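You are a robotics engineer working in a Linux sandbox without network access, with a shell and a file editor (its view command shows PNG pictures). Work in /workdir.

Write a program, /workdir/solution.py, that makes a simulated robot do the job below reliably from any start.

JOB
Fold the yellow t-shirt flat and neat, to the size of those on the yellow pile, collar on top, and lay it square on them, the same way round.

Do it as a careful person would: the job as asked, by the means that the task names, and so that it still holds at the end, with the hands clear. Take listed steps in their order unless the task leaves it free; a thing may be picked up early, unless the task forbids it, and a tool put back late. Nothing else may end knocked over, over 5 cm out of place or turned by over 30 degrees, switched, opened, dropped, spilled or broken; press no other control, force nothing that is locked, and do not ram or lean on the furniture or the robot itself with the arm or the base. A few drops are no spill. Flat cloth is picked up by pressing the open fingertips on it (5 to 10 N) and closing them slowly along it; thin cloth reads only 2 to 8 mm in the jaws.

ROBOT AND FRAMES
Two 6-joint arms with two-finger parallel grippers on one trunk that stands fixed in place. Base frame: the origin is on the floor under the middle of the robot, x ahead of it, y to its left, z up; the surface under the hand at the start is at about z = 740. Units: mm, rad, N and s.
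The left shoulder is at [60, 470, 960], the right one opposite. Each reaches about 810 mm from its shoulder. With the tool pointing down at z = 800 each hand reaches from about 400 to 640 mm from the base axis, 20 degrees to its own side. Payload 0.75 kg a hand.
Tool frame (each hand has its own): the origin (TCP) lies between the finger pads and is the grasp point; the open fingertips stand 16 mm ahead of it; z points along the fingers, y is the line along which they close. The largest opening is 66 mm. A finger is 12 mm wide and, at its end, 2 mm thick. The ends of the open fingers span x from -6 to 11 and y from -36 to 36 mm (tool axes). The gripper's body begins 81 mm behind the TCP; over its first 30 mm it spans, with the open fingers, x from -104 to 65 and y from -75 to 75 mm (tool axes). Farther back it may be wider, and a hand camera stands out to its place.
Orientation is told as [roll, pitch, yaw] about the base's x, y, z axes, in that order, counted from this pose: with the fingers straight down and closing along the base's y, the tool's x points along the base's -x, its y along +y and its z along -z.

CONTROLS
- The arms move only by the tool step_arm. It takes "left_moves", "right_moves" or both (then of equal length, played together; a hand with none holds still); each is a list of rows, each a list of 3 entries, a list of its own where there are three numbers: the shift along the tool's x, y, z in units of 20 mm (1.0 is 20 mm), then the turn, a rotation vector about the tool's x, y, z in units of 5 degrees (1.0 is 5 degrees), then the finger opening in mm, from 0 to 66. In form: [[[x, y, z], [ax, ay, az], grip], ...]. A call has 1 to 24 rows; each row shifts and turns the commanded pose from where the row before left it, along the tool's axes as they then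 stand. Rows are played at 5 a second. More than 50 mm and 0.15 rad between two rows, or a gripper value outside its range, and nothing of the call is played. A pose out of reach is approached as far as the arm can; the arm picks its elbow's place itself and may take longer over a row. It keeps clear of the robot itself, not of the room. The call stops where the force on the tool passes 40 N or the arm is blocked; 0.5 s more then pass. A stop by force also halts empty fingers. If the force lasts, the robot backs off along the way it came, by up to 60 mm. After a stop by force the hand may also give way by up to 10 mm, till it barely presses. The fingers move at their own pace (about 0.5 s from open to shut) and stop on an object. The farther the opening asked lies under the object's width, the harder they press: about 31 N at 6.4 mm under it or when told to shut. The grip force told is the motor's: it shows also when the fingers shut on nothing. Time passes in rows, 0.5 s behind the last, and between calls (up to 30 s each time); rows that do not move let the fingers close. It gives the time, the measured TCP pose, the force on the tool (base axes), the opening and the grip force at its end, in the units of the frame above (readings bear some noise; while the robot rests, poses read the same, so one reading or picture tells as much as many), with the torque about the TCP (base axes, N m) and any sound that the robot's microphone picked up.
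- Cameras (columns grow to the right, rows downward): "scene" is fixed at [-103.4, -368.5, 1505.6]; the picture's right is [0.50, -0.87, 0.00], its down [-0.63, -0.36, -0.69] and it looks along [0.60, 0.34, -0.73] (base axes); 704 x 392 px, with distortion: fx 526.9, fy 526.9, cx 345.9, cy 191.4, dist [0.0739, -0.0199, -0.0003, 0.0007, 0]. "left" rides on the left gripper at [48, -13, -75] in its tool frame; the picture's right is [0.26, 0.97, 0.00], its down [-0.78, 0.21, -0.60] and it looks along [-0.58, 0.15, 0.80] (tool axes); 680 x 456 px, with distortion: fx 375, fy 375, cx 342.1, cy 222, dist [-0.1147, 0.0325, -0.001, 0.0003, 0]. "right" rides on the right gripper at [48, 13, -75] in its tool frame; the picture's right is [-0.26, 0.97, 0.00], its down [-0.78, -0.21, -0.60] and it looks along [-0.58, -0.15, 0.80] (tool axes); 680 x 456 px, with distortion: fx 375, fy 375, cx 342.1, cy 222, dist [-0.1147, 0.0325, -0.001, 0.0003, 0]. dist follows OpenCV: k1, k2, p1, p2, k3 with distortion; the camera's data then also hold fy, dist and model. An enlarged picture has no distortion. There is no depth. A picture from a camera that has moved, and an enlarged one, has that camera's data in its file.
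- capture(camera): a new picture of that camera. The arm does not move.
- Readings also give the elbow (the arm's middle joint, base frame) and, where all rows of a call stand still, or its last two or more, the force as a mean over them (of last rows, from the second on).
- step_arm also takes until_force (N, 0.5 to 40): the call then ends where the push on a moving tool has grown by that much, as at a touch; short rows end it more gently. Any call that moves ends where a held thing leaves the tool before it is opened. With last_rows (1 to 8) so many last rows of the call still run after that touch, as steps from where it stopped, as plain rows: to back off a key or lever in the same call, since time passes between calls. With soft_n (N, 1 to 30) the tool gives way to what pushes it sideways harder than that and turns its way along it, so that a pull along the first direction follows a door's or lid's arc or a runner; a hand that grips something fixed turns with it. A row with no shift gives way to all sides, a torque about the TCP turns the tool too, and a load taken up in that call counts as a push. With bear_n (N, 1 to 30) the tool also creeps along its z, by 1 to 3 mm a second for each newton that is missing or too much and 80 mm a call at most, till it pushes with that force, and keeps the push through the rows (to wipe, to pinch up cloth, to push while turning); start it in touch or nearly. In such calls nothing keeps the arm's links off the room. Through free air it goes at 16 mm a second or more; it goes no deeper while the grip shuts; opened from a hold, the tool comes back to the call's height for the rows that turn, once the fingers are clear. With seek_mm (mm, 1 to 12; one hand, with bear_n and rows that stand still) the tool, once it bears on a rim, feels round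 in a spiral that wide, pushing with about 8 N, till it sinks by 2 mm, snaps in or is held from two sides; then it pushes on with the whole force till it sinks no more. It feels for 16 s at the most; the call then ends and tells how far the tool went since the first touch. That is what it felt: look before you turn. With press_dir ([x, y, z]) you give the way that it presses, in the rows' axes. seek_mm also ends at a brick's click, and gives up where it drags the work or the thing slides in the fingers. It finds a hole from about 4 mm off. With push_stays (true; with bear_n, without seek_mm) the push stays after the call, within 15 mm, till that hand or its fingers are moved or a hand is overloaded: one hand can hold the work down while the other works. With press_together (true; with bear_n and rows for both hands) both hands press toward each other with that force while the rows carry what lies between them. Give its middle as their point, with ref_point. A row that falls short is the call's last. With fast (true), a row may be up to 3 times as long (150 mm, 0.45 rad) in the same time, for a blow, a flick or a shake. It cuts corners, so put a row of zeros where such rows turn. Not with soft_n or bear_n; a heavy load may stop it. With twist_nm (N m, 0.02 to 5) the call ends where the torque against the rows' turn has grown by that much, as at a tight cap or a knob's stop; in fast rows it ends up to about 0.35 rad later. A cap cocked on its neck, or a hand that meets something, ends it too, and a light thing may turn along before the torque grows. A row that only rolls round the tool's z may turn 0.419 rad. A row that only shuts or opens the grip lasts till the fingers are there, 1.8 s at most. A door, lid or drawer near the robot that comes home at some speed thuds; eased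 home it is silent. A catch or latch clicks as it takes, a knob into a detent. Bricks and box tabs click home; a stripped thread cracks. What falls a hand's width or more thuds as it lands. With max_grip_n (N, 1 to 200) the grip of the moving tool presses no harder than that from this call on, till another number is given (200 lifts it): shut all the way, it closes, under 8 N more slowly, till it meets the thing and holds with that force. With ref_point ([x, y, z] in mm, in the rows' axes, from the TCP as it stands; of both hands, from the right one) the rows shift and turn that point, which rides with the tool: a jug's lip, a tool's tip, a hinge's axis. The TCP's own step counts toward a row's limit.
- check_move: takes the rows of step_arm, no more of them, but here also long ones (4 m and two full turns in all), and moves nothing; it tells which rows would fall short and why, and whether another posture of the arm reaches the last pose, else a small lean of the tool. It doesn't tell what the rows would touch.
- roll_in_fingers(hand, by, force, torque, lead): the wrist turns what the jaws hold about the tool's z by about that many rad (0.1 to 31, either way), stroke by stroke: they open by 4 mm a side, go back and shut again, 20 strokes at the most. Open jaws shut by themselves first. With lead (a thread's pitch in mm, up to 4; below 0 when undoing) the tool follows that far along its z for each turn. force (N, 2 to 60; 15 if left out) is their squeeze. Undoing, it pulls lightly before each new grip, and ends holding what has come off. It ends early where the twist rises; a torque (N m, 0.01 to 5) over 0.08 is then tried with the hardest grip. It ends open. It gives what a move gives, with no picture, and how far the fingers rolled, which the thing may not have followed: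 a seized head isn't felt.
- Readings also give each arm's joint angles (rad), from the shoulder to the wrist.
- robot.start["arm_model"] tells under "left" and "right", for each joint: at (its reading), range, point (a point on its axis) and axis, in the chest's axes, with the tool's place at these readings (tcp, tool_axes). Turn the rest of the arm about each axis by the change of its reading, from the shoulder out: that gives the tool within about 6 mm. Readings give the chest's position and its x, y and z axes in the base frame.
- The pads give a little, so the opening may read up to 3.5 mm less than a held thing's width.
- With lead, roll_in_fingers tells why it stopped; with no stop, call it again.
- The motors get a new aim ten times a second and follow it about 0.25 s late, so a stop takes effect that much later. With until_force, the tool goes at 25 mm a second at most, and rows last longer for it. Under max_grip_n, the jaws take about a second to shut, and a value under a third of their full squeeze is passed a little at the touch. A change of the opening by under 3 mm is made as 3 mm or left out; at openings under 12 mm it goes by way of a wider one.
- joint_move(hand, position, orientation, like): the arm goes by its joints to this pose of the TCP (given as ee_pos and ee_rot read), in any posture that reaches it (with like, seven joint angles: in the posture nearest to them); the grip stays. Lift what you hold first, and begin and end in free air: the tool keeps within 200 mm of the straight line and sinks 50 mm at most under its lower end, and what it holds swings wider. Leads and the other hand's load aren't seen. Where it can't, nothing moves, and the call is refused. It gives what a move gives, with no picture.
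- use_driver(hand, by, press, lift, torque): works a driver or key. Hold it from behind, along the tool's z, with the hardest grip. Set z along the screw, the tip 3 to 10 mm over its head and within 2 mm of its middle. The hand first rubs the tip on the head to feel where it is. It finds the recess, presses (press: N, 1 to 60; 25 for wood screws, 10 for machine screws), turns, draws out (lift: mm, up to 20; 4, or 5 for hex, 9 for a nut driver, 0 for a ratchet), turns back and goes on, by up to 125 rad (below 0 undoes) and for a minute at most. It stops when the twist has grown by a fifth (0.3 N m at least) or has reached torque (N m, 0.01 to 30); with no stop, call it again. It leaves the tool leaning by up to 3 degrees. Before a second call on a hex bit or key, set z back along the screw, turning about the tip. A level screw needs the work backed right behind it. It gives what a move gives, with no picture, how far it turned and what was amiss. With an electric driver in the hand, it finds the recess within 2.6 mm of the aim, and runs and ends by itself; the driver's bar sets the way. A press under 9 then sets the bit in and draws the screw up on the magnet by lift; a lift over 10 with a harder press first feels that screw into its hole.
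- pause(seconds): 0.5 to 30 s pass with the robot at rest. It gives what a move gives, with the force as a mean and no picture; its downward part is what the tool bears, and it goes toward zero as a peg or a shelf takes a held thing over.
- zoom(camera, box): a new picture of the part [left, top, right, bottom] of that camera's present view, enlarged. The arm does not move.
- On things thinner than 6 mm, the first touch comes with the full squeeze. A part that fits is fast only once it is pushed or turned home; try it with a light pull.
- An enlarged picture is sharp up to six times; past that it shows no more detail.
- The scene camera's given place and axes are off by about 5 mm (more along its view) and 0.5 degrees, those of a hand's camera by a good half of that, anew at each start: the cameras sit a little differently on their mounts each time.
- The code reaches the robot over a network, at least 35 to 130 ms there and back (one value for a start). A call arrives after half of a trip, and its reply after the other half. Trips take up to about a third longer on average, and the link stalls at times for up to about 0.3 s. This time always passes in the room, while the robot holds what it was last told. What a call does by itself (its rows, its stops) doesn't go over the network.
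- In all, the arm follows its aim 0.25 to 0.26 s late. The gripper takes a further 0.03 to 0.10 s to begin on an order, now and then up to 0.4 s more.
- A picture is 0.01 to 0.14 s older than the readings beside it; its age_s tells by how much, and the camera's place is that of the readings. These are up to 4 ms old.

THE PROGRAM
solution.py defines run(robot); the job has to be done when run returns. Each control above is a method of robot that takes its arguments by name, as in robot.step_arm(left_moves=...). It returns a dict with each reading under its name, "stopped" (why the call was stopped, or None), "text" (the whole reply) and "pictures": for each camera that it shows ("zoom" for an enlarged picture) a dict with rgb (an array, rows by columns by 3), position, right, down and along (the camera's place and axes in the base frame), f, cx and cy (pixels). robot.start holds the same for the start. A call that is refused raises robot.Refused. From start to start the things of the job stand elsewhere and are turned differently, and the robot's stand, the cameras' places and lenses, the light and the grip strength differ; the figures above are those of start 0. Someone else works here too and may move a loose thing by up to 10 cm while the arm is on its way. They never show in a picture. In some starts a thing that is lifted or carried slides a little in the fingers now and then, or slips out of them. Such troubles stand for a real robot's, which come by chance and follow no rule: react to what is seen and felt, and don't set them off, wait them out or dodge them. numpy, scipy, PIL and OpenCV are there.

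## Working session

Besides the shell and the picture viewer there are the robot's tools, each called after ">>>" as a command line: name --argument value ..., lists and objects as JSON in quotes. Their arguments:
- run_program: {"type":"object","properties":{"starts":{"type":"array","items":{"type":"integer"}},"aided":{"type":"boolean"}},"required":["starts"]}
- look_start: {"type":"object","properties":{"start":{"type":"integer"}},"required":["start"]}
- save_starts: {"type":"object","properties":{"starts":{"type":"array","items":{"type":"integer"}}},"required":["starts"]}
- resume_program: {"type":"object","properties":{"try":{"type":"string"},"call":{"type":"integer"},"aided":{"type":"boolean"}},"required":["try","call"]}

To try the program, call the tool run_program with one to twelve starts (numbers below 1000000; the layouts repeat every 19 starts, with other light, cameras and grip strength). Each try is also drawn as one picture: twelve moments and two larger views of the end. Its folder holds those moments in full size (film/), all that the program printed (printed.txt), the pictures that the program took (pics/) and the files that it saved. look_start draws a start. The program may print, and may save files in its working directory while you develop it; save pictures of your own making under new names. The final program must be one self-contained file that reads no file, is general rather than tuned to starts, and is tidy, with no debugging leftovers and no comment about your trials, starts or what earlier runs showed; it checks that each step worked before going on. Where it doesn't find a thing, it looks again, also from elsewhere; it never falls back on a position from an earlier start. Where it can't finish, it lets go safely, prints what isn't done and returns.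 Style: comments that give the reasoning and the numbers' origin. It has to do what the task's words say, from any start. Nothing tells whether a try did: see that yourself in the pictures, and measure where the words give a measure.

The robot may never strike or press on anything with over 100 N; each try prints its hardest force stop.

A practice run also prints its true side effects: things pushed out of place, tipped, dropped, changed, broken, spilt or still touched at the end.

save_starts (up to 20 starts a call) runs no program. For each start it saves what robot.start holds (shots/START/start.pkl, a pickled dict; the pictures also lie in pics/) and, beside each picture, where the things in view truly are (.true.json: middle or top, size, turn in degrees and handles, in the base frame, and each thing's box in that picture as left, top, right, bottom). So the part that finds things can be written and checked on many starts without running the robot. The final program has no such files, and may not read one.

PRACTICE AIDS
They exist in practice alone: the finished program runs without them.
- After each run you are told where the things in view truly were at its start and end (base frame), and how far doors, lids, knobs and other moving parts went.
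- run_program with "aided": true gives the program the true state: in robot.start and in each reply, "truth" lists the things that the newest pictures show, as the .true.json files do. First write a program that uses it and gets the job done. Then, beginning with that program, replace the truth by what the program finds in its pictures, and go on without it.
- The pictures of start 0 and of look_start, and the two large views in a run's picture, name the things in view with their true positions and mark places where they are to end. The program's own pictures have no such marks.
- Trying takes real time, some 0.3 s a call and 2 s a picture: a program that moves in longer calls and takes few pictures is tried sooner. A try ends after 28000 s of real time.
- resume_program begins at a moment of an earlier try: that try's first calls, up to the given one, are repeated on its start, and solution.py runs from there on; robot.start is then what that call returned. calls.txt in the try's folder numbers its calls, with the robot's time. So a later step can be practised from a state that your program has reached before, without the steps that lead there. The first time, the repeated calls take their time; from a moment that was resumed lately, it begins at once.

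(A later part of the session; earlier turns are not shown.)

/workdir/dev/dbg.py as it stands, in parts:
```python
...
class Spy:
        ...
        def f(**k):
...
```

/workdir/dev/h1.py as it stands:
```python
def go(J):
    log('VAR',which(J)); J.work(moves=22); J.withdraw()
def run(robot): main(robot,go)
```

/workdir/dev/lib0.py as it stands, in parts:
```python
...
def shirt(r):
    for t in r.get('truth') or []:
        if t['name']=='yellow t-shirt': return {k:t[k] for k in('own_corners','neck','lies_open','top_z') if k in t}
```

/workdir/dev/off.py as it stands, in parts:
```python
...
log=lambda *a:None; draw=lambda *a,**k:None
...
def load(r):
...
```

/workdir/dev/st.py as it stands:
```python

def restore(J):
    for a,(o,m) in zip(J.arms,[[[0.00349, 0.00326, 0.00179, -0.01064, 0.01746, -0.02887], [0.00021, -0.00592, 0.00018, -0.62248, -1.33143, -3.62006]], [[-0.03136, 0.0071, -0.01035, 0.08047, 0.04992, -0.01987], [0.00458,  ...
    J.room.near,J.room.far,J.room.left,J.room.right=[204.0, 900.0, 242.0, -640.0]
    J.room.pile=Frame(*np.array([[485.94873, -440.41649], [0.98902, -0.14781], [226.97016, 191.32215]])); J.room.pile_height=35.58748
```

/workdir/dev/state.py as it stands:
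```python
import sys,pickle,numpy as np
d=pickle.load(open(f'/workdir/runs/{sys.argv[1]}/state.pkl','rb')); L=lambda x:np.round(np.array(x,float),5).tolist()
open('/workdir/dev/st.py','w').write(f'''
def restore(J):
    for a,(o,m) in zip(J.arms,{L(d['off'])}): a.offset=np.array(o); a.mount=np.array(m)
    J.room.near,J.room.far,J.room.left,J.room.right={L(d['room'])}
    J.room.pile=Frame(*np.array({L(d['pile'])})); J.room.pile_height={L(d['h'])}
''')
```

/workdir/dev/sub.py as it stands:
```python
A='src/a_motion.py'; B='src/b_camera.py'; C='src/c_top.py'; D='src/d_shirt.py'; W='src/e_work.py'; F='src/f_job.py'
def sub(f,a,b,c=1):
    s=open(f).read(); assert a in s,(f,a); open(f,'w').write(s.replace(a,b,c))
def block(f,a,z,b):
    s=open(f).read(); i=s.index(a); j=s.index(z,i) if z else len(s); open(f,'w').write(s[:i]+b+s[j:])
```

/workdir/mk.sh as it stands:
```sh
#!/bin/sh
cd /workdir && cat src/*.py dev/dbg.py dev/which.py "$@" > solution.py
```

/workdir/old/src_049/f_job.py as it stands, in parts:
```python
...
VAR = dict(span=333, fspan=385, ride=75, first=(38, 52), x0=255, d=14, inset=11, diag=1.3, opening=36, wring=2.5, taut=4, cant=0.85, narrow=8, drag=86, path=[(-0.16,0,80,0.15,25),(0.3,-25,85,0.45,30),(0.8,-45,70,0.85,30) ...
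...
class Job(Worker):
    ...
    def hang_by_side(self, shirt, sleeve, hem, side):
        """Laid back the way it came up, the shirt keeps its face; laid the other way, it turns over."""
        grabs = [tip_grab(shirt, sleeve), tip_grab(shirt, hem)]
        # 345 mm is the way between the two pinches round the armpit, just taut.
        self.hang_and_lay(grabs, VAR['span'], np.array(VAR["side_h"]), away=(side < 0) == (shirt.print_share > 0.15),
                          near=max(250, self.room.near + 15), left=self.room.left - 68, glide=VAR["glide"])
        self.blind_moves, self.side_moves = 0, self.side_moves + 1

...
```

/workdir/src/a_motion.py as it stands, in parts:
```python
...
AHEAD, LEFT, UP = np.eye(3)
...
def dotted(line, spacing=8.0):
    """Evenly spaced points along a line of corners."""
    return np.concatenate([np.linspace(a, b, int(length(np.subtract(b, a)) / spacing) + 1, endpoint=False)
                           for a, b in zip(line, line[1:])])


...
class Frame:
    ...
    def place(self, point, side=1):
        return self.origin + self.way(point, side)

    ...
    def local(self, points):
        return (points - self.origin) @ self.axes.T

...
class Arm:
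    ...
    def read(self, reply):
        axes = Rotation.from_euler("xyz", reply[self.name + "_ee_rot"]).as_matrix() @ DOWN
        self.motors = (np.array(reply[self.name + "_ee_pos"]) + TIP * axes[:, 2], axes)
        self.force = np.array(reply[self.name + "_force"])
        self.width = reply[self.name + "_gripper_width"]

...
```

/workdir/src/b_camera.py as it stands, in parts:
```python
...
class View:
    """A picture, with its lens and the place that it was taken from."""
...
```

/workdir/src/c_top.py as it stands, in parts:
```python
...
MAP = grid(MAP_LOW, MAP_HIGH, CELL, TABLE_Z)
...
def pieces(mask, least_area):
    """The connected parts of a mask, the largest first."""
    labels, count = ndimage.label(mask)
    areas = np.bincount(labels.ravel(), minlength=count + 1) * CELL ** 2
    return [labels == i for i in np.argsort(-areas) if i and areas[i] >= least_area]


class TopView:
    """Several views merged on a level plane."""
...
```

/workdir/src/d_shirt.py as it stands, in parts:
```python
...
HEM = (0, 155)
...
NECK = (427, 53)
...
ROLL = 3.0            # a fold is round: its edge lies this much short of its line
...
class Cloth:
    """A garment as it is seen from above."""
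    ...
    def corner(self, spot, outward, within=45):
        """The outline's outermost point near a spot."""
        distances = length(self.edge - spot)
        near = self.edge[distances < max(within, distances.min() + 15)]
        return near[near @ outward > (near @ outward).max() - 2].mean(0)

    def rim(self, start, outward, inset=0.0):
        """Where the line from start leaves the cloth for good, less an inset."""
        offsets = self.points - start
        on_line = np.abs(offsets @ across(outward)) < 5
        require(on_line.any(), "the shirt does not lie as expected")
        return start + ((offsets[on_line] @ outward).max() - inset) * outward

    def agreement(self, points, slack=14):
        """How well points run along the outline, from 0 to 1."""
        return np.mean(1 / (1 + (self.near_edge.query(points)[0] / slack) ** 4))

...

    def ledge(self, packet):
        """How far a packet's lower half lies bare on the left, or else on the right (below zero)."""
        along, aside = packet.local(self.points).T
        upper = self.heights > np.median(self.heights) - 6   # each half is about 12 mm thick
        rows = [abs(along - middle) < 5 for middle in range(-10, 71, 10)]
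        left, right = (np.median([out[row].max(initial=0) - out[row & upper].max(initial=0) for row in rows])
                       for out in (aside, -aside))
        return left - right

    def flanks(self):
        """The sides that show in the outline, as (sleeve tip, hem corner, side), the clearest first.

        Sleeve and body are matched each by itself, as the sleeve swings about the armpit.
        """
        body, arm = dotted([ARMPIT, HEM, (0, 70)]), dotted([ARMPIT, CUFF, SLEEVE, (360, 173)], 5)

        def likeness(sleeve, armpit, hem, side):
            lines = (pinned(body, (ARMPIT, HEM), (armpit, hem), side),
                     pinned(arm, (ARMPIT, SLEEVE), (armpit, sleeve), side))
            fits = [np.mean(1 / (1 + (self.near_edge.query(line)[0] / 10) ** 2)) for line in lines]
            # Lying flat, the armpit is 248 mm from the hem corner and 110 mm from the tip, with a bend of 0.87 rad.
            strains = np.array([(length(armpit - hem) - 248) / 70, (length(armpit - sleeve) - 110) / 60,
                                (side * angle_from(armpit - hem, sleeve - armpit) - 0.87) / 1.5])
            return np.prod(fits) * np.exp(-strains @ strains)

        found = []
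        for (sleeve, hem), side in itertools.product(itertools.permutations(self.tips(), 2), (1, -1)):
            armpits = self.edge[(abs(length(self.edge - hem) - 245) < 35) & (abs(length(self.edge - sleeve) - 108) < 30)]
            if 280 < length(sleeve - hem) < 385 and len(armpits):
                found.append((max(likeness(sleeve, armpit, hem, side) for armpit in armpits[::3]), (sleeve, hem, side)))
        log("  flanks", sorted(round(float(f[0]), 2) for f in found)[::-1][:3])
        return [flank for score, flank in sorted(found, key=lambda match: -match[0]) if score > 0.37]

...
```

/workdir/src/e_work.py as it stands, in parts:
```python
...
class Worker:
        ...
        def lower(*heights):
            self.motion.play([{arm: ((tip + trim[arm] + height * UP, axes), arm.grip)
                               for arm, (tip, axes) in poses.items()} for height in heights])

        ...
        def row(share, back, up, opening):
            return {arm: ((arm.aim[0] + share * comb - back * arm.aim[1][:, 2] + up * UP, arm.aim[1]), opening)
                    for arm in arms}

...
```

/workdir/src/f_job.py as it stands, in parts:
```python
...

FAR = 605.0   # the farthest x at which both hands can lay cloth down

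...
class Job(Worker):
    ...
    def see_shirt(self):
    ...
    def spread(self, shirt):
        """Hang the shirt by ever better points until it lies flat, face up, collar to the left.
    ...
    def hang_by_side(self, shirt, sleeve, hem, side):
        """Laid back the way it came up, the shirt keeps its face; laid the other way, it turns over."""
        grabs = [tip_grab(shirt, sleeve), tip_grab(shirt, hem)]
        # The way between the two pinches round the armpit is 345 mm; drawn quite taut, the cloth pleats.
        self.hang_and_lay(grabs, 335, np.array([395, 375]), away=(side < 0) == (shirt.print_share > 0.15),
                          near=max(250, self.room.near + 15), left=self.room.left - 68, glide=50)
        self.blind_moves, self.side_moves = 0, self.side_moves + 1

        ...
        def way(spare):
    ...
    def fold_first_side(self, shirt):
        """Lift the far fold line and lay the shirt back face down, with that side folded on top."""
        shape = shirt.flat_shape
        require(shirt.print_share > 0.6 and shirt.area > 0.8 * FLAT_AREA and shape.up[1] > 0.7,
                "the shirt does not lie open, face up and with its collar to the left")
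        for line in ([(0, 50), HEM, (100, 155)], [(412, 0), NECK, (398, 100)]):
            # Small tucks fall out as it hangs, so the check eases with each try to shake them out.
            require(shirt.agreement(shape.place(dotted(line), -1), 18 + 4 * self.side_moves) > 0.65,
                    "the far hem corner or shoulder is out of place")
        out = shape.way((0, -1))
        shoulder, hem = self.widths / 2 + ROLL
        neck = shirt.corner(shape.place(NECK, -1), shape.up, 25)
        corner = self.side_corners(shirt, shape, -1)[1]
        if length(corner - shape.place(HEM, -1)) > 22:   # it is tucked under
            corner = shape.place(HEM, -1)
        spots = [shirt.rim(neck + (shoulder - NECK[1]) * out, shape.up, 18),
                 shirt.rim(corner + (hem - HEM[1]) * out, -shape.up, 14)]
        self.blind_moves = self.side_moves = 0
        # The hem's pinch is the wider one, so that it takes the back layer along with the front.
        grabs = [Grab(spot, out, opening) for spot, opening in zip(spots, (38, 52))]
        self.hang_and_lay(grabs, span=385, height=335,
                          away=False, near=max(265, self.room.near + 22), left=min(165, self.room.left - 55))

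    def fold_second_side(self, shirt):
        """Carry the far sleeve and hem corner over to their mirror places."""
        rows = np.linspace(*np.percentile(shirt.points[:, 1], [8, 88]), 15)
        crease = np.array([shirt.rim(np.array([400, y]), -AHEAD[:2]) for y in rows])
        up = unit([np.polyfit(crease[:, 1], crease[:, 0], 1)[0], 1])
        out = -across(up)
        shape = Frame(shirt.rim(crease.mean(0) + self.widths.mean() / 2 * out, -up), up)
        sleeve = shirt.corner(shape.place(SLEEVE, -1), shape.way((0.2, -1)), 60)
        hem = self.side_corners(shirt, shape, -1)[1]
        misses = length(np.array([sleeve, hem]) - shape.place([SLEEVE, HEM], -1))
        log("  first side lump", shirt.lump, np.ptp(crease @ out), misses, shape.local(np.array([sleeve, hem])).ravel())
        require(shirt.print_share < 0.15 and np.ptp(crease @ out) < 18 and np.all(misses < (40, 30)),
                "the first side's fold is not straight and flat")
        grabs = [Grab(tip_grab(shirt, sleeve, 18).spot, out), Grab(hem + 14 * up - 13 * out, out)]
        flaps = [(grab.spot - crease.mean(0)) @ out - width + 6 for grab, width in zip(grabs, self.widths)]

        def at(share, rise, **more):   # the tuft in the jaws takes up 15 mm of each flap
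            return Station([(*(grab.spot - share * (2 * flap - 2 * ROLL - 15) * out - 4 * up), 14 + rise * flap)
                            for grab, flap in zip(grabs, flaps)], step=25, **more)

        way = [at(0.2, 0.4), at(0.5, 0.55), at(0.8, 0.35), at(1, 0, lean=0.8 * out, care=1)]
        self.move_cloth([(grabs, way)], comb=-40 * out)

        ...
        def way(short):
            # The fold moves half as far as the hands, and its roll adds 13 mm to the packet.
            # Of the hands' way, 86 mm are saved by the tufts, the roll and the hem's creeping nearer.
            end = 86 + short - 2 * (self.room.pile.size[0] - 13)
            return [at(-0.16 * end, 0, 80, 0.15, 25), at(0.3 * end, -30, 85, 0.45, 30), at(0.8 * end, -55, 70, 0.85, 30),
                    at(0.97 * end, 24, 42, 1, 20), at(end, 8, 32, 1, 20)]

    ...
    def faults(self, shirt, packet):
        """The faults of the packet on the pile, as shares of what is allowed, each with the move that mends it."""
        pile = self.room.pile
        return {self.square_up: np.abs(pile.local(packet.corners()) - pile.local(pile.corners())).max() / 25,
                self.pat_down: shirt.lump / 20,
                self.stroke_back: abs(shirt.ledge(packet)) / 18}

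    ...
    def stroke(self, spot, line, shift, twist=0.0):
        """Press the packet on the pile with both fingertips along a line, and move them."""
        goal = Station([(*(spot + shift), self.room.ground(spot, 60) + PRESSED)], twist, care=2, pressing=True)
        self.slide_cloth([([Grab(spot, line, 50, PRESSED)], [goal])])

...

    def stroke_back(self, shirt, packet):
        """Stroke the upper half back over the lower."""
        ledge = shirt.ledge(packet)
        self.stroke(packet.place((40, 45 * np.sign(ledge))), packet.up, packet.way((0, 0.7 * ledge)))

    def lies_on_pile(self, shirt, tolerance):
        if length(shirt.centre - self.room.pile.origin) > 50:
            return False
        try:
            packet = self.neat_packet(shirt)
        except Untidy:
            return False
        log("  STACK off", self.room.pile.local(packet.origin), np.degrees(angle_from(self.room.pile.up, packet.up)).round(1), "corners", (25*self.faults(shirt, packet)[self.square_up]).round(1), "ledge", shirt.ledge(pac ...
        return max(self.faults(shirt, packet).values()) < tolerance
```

View /workdir/pics/a.jpg

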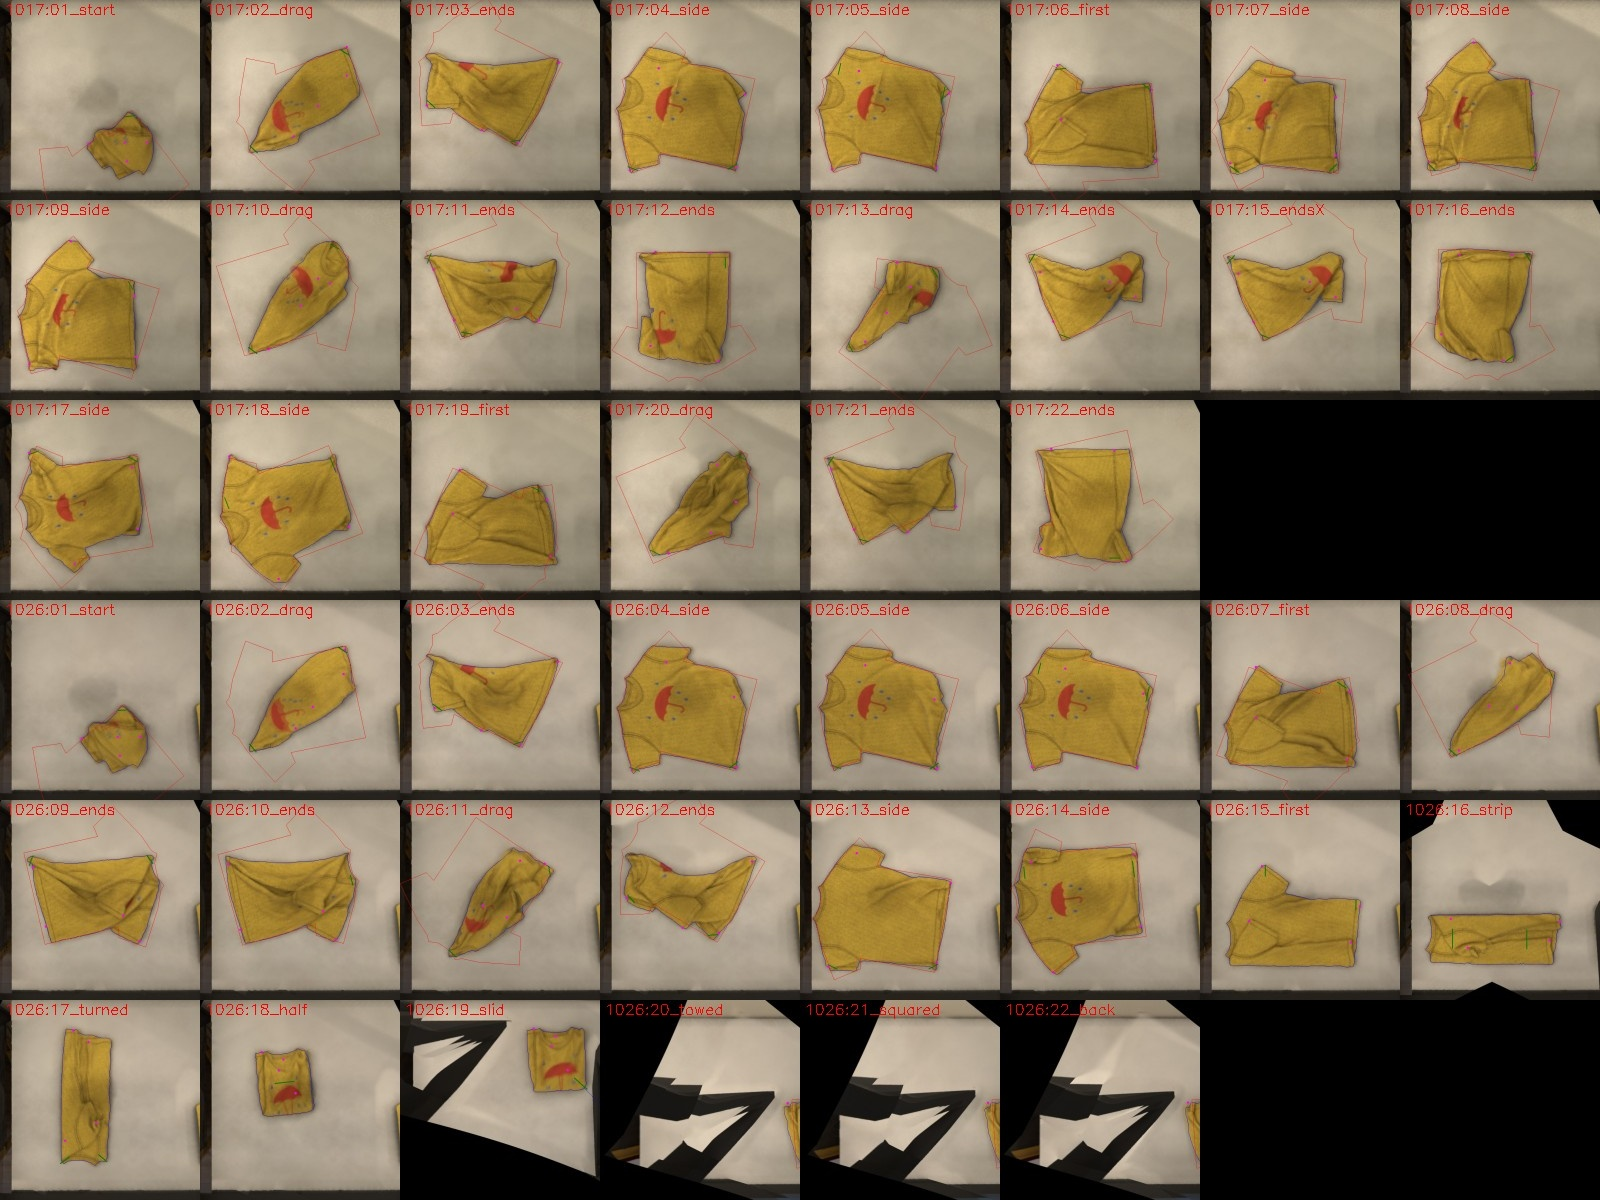

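```bash
cd /workdir && python3 - <<'E'
import cv2,glob,numpy as np
R=[]
for n in (1015,1018,1022,1020):
    r='runs/053_start%d'%n; k=int(glob.glob(r+'/top*_strip.jpg')[0].split('top')[1][:2]); row=[]
    for j,(y0,x1) in ((k-2,(130,480)),(k-1,(220,600)),(k,(220,600))):
        im=cv2.imread(glob.glob(r+'/top%02d*'%j)[0])[y0:y0+380,70:x1]; row.append(im)
    R.append(np.hstack(row))
cv2.imwrite('pics/a.jpg',np.vstack(R),[1,88])
E
```

```text
(no output)
```

View /workdir/pics/a.jpg

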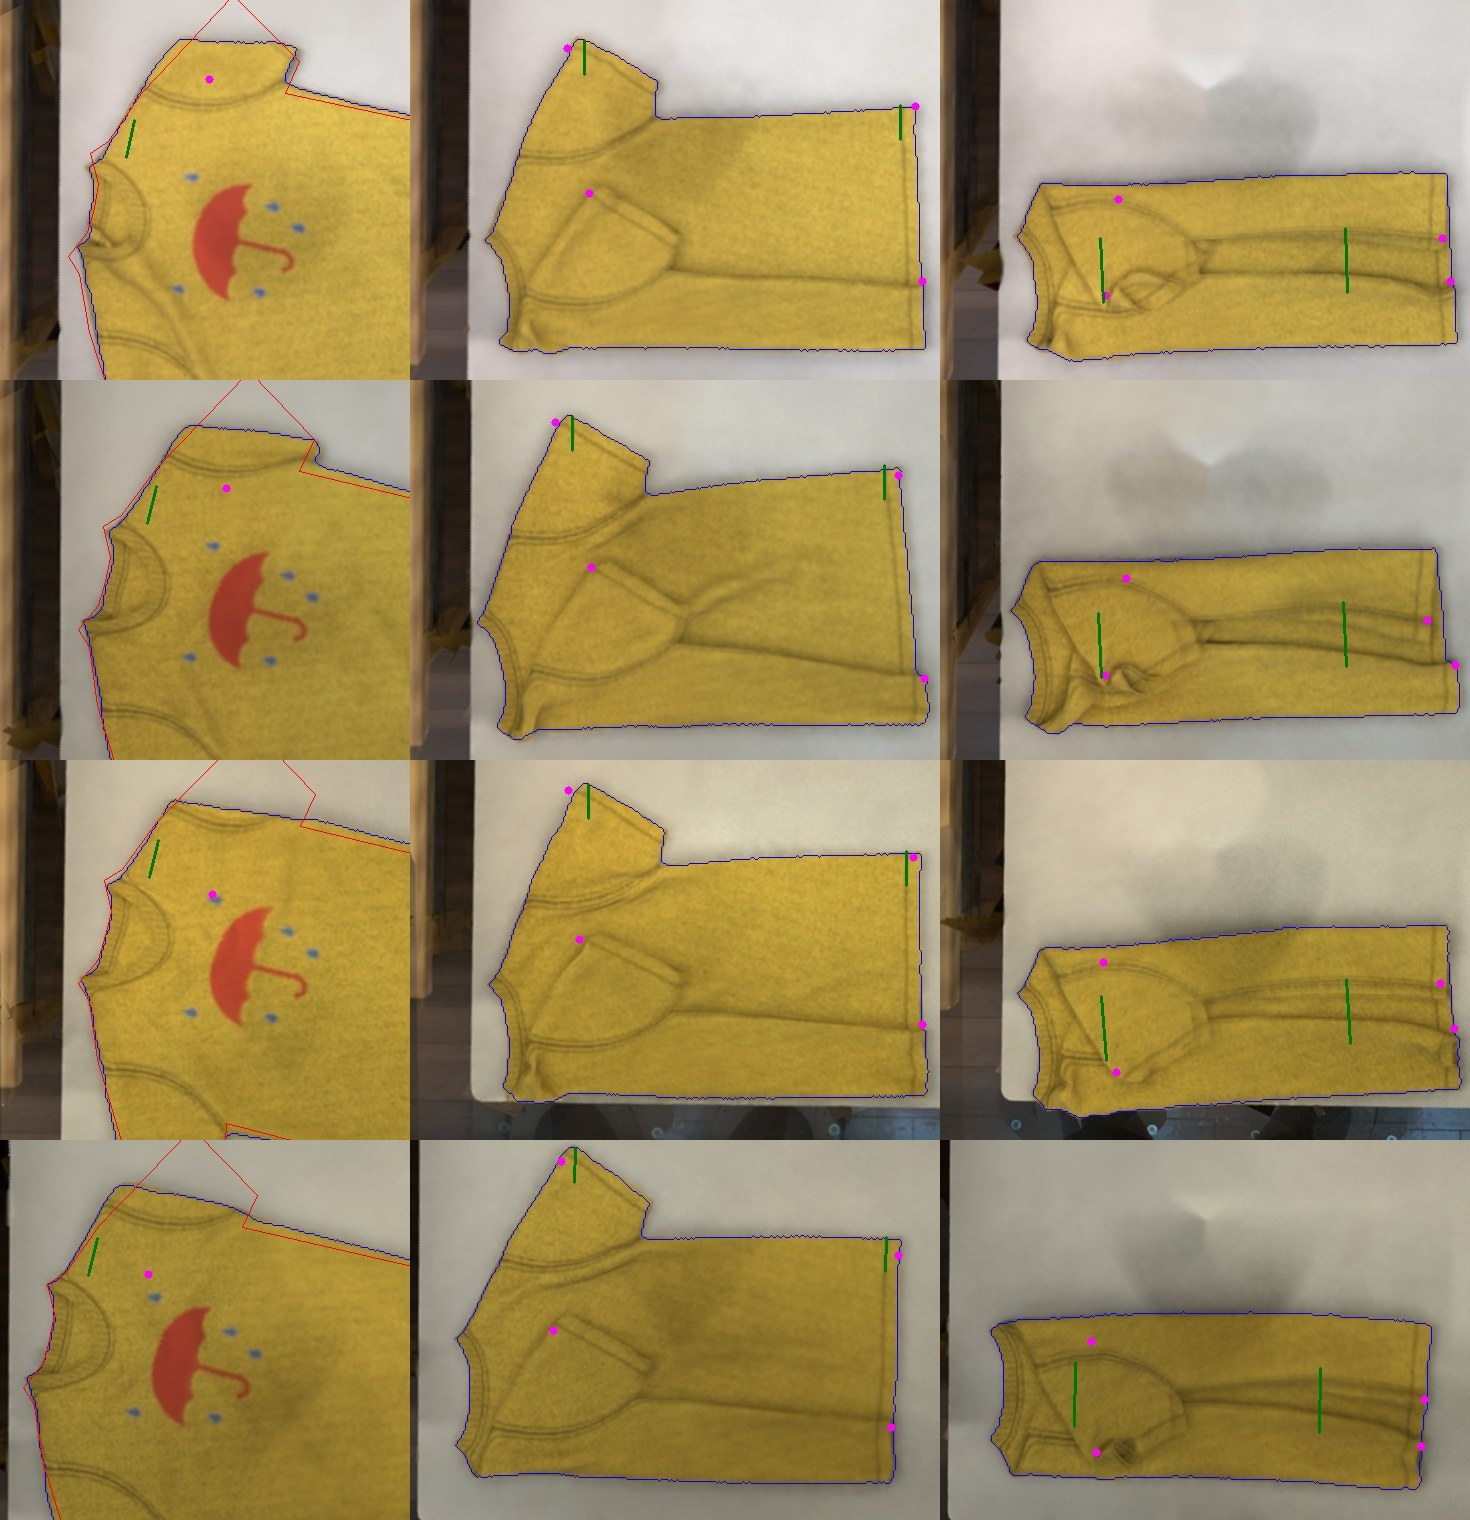

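```bash
cd /workdir && python3 - <<'E'
exec(open('dev/sub.py').read())
sub(F,"shoulder, hem = self.widths / 2 + ROLL\n","shoulder, hem = self.widths / 2 + ROLL + (8, 0)   # the pinch leaves a small pleat in the shoulder\n")
sub(F,'''        flaps = [(grab.spot - crease.mean(0)) @ out - width + 6 for grab, width in zip(grabs, self.widths)]
''','''        # This fold rolls back by 6 mm. If the first has left the collar off the middle, follow it a little.
        neck = shirt.corner(shape.place(NECK, -1), up)
        widths = self.widths - 6 + (np.clip(0.35 * (neck - shape.place(NECK, -1)) @ out, -6, 6), 0)
        flaps = [(grab.spot - crease.mean(0)) @ out - width for grab, width in zip(grabs, widths)]
''')
block(D,'    def ledge(','    def flanks','''    def ledge(self, packet):
        """How wide a packet's lower half lies bare along its left edge."""
        along, aside = packet.local(self.points).T
        upper = self.heights > np.median(self.heights) - 6   # each half is about 12 mm thick
        rows = [abs(along - middle) < 5 for middle in range(-10, 71, 10)]
        return np.median([aside[row].max(initial=0) - aside[row & upper].max(initial=0) for row in rows])

''')
block(F,'    def stroke_back(','    def lies_on_pile','''    def stroke_back(self, shirt, packet):
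        """Drawn to the right, the upper half has run ahead of the lower."""
        self.stroke(packet.place((40, 35)), packet.up, packet.way((0, min(0.7 * shirt.ledge(packet), 20))))

''')
sub(F,'''        return {self.square_up:''','''        # An upper half that overhangs looks like a ledge too, but then the print lies to the left.
        ledge = min(shirt.ledge(packet), -2 * packet.local(shirt.red.mean(0))[1])
        return {self.square_up:''')
sub(F,'abs(shirt.ledge(packet)) / 18','ledge / 20')
sub(F,'np.array([395, 375])','np.array(VAR["h"])')
sub(F,'glide=50)','glide=VAR["glide"])')
sub(F,'FAR = 605.0','VAR = dict(h=(395, 375), glide=50)\nFAR = 605.0')
E
grep LOOK runs/053_start1026/log.txt | head -4 | cut -c1-100; sed -n '/^LOOK 3 /,/^LOOK 4 /p' runs/053_start1026/log.txt | grep "^  #" | cut -c1-150 | tail -7;  python3 dev/state.py 053_start1026; cat > dev/x1.py <<'E'
def go(J):
    for h,g in (((395,335),80),((395,375),0),((380,400),50),((395,375),110),((395,375),50)):
        s=J.see_shirt(); VAR.update(h=h,glide=g); J.side_moves=0
        try: J.spread(s)
        except Interrupted: pass
    J.see_shirt()
E
./mk.sh dev/st.py dev/h1.py dev/x1.py
```

```text
LOOK 1 start area 0.23 print 0.08 H [12.1 30.3 43.2 55.5 64.4] call 57 middle [ 334.1 -109. ]
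LOOK 2 drag area 0.43 print 0.93 H [12.  19.1 27.  32.5 40.6] call 73 middle [477.2 -71. ]
LOOK 3 ends area 0.59 print 0.30 H [ 4.1  9.3 16.  25.  39.1] call 89 middle [487.6 -29.2]
LOOK 4 side area 0.96 print 1.03 H [ 2.8  6.9  9.2 12.1 19.4] call 105 middle [433.1  12.4]
  #94 rows 8 t 132.9 real 978 | l at [447 151 744] err [ 2 -8 10] F [-2  0 10] w 3.8 | r at [ 333 -111  743] err [ 8 -1  6] F [ 0 -2  9] w 3.4
  #95 rows 2 t 134.0 real 1002 | l at [440 156 745] err [ -5   0 -10] F [ 1 -2 -3] w 3.6 | r at [ 328 -118  744] err [  0  -7 -11] F [ 1  1 -4] w 3.4
  #96 rows 24 t 139.4 real 1114 | l at [314 171 777] err [64 -1 27] F [ 5 -7 -4] w 3.6 | r at [ 320 -165  775] err [69 -2 25] F [ 5  6 -4] w 3.1
  #97 rows 4 t 140.8 real 1133 | l at [251 171 748] err [ 1 -1 -2] F [ 4 -6 -4] w 3.6 | r at [ 254 -164  747] err [ 4 -2 -3] F [ 4  6 -3] w 3.1
  #98 rows 7 t 142.9 real 1151 | l at [255 167 859] err [ 0  2 -5] F [ 0 -1 -4] w 29.5 | r at [ 250 -168  855] err [  0  -6 -10] F [ 0  0 -5] w 30.1
  #99 rows 18 t 147.2 real 1154 | l at [ 477  124 1133] err [-1 -1  2] F [-4  5 -4] w 65.7 | r at [ 494 -169 1142] err [ 1  0 -1] F [-8 -8 -7] w 65.9
  #102 rows 4 t 149.0 real 1158 | l at [ 413  159 1152] err [ 3 -3 -4] F [  7 -10   6] w 65.7 | r at [ 411 -220 1152] err [ 2  2 -5] F [6 7 6] w 65.9
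```

>>> resume_program --try "053_start1026" --call 102 --aided true

```text
start 1026: the program ran to its end; ended at 303 s after 93 calls; force stops 1, the hardest at 40 N; side effects: none; picture: runs/054_start1026/film.png
truly, at the start (base frame, mm): yellow t-shirt middle [341.0, -113.0, 762.0], its own corners (two of the hem, then the upper outer ends) [[285.0, -116.0, 743.0], [347.0, -109.0, 742.0], [348.0, -183.0, 741.0], [342.0, 10.0, 742.0]], the middle of its top edge [396.0, -98.0, 742.0], 22% lying open; folded yellow t-shirt middle [367.0, -454.0, 771.0], turned -87.0 degrees
truly, at the end (base frame, mm): yellow t-shirt middle [437.0, 25.0, 746.0], its own corners (two of the hem, then the upper outer ends) [[242.0, -167.0, 753.0], [446.0, -155.0, 742.0], [584.0, 85.0, 741.0], [237.0, 174.0, 746.0]], the middle of its top edge [473.0, 211.0, 742.0], 84% lying open
```

```bash
cd /workdir; cat > dev/crop.py <<'E'
import cv2,glob,sys,numpy as np
fs=sum([sorted(glob.glob('/workdir/runs/%s*/%s'%(r,sys.argv[2]))) for r in sys.argv[1].split(',')],[]); n=int(sys.argv[3]); c=int(sys.argv[4])
T=[cv2.putText(cv2.resize(cv2.imread(f)[110:650,50:590],(c,c),interpolation=cv2.INTER_AREA),f[14:].replace('_start',':').replace('/top',':')[:-4],(3,12),0,0.45,(0,0,255),1) for f in fs]
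T+=[T[0]*0]*(-len(T)%n); cv2.imwrite('/workdir/pics/a.jpg',np.vstack([np.hstack(T[i:i+n]) for i in range(0,len(T),n)]),[1,88])
E
python3 dev/crop.py 054 'top*' 3 440
```

```text
(no output)
```

View /workdir/pics/a.jpg

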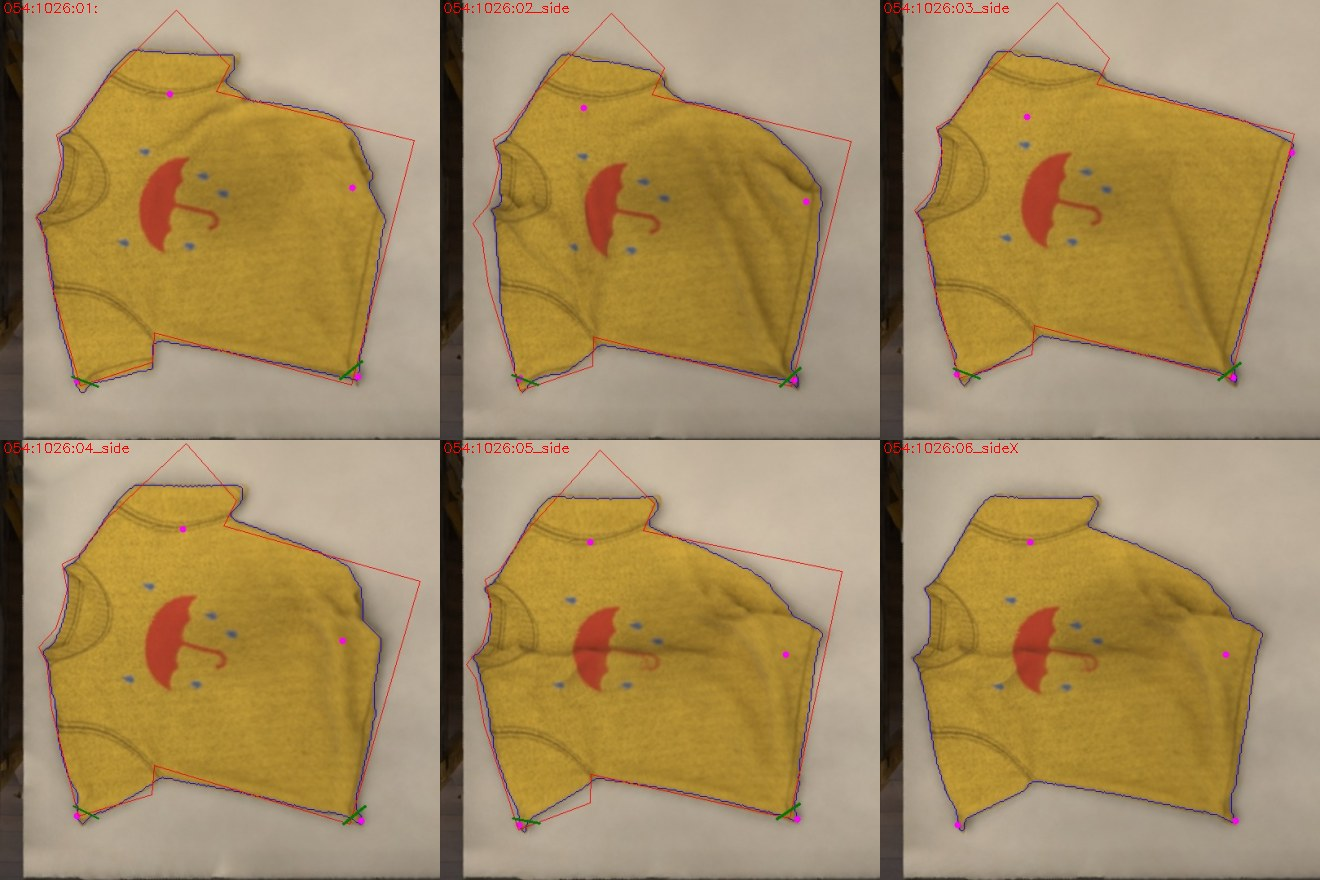

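```bash
cd /workdir && cat > /tmp/h.py <<'E'
import sys,re; __name__='x'; exec(open('/workdir/dev/off.py').read())
def views(r,k):
    o=[]
    for d in pickle.load(open(r+'/views%02d.pkl'%k,'rb')):
        v=View.__new__(View); v.__dict__.update(d); v.rgb=cv2.imdecode(d['rgb'],1); o.append(v)
    return o
R=[]
for r in sorted(glob.glob('/workdir/runs/04[9]*')+glob.glob('/workdir/runs/053*')):
    L=re.findall(r'LOOK (\d+) (\w+)',open(r+'/log.txt').read())
    for a,b,c in zip(L,L[1:],L[2:]):
        if b[1]=='first':
            top=TopView(views(r,int(a[0]))); m=pieces(top.cloth&(MAP[...,1]<255),8000)[0]; C=Cloth(m,top.red,np.zeros(m.shape)); s=C.flat_shape
            top=TopView(views(r,int(b[0]))); m=pieces(top.cloth&(MAP[...,1]<255),8000)[0]; S=Cloth(m,top.red,np.zeros(m.shape))
            cr=np.median([S.rim(np.array([400,y]),-AHEAD[:2])[0] for y in np.linspace(*np.percentile(S.points[:,1],[50,88]),5)]); N=S.corner(np.array([cr+140,S.edge[:,1].max()]),LEFT[:2])[0]-cr
            R.append((int(C.near_edge.query(s.place(HEM,-1))[0]),round(float(C.agreement(s.place(dotted([(0, 50), HEM, (100, 155)]),-1),18)),2),c[1],int(N)))
print(sorted(R))
E
python3 /tmp/h.py
```

```text
[(1, 1.0, 'strip', 107), (1, 1.0, 'strip', 130), (1, 1.0, 'strip', 138), (2, 1.0, 'strip', 131), (4, 1.0, 'strip', 141), (5, 0.99, 'strip', 133), (7, 1.0, 'strip', 143), (8, 0.96, 'strip', 125), (8, 0.97, 'strip', 113), (8, 0.99, 'strip', 134), (9, 1.0, 'strip', 136), (11, 0.95, 'strip', 133), (11, 0.96, 'strip', 138), (15, 0.83, 'strip', 136), (15, 0.96, 'strip', 122), (18, 0.82, 'strip', 136), (19, 0.71, 'strip', 135), (19, 0.85, 'strip', 130), (20, 0.92, 'strip', 141), (24, 0.66, 'strip', 120), (24, 0.76, 'strip', 105), (25, 0.65, 'strip', 133), (33, 0.52, 'drag', 123), (35, 0.57, 'strip', 138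), (38, 0.72, 'drag', 138), (42, 0.54, 'side', 138)]
```

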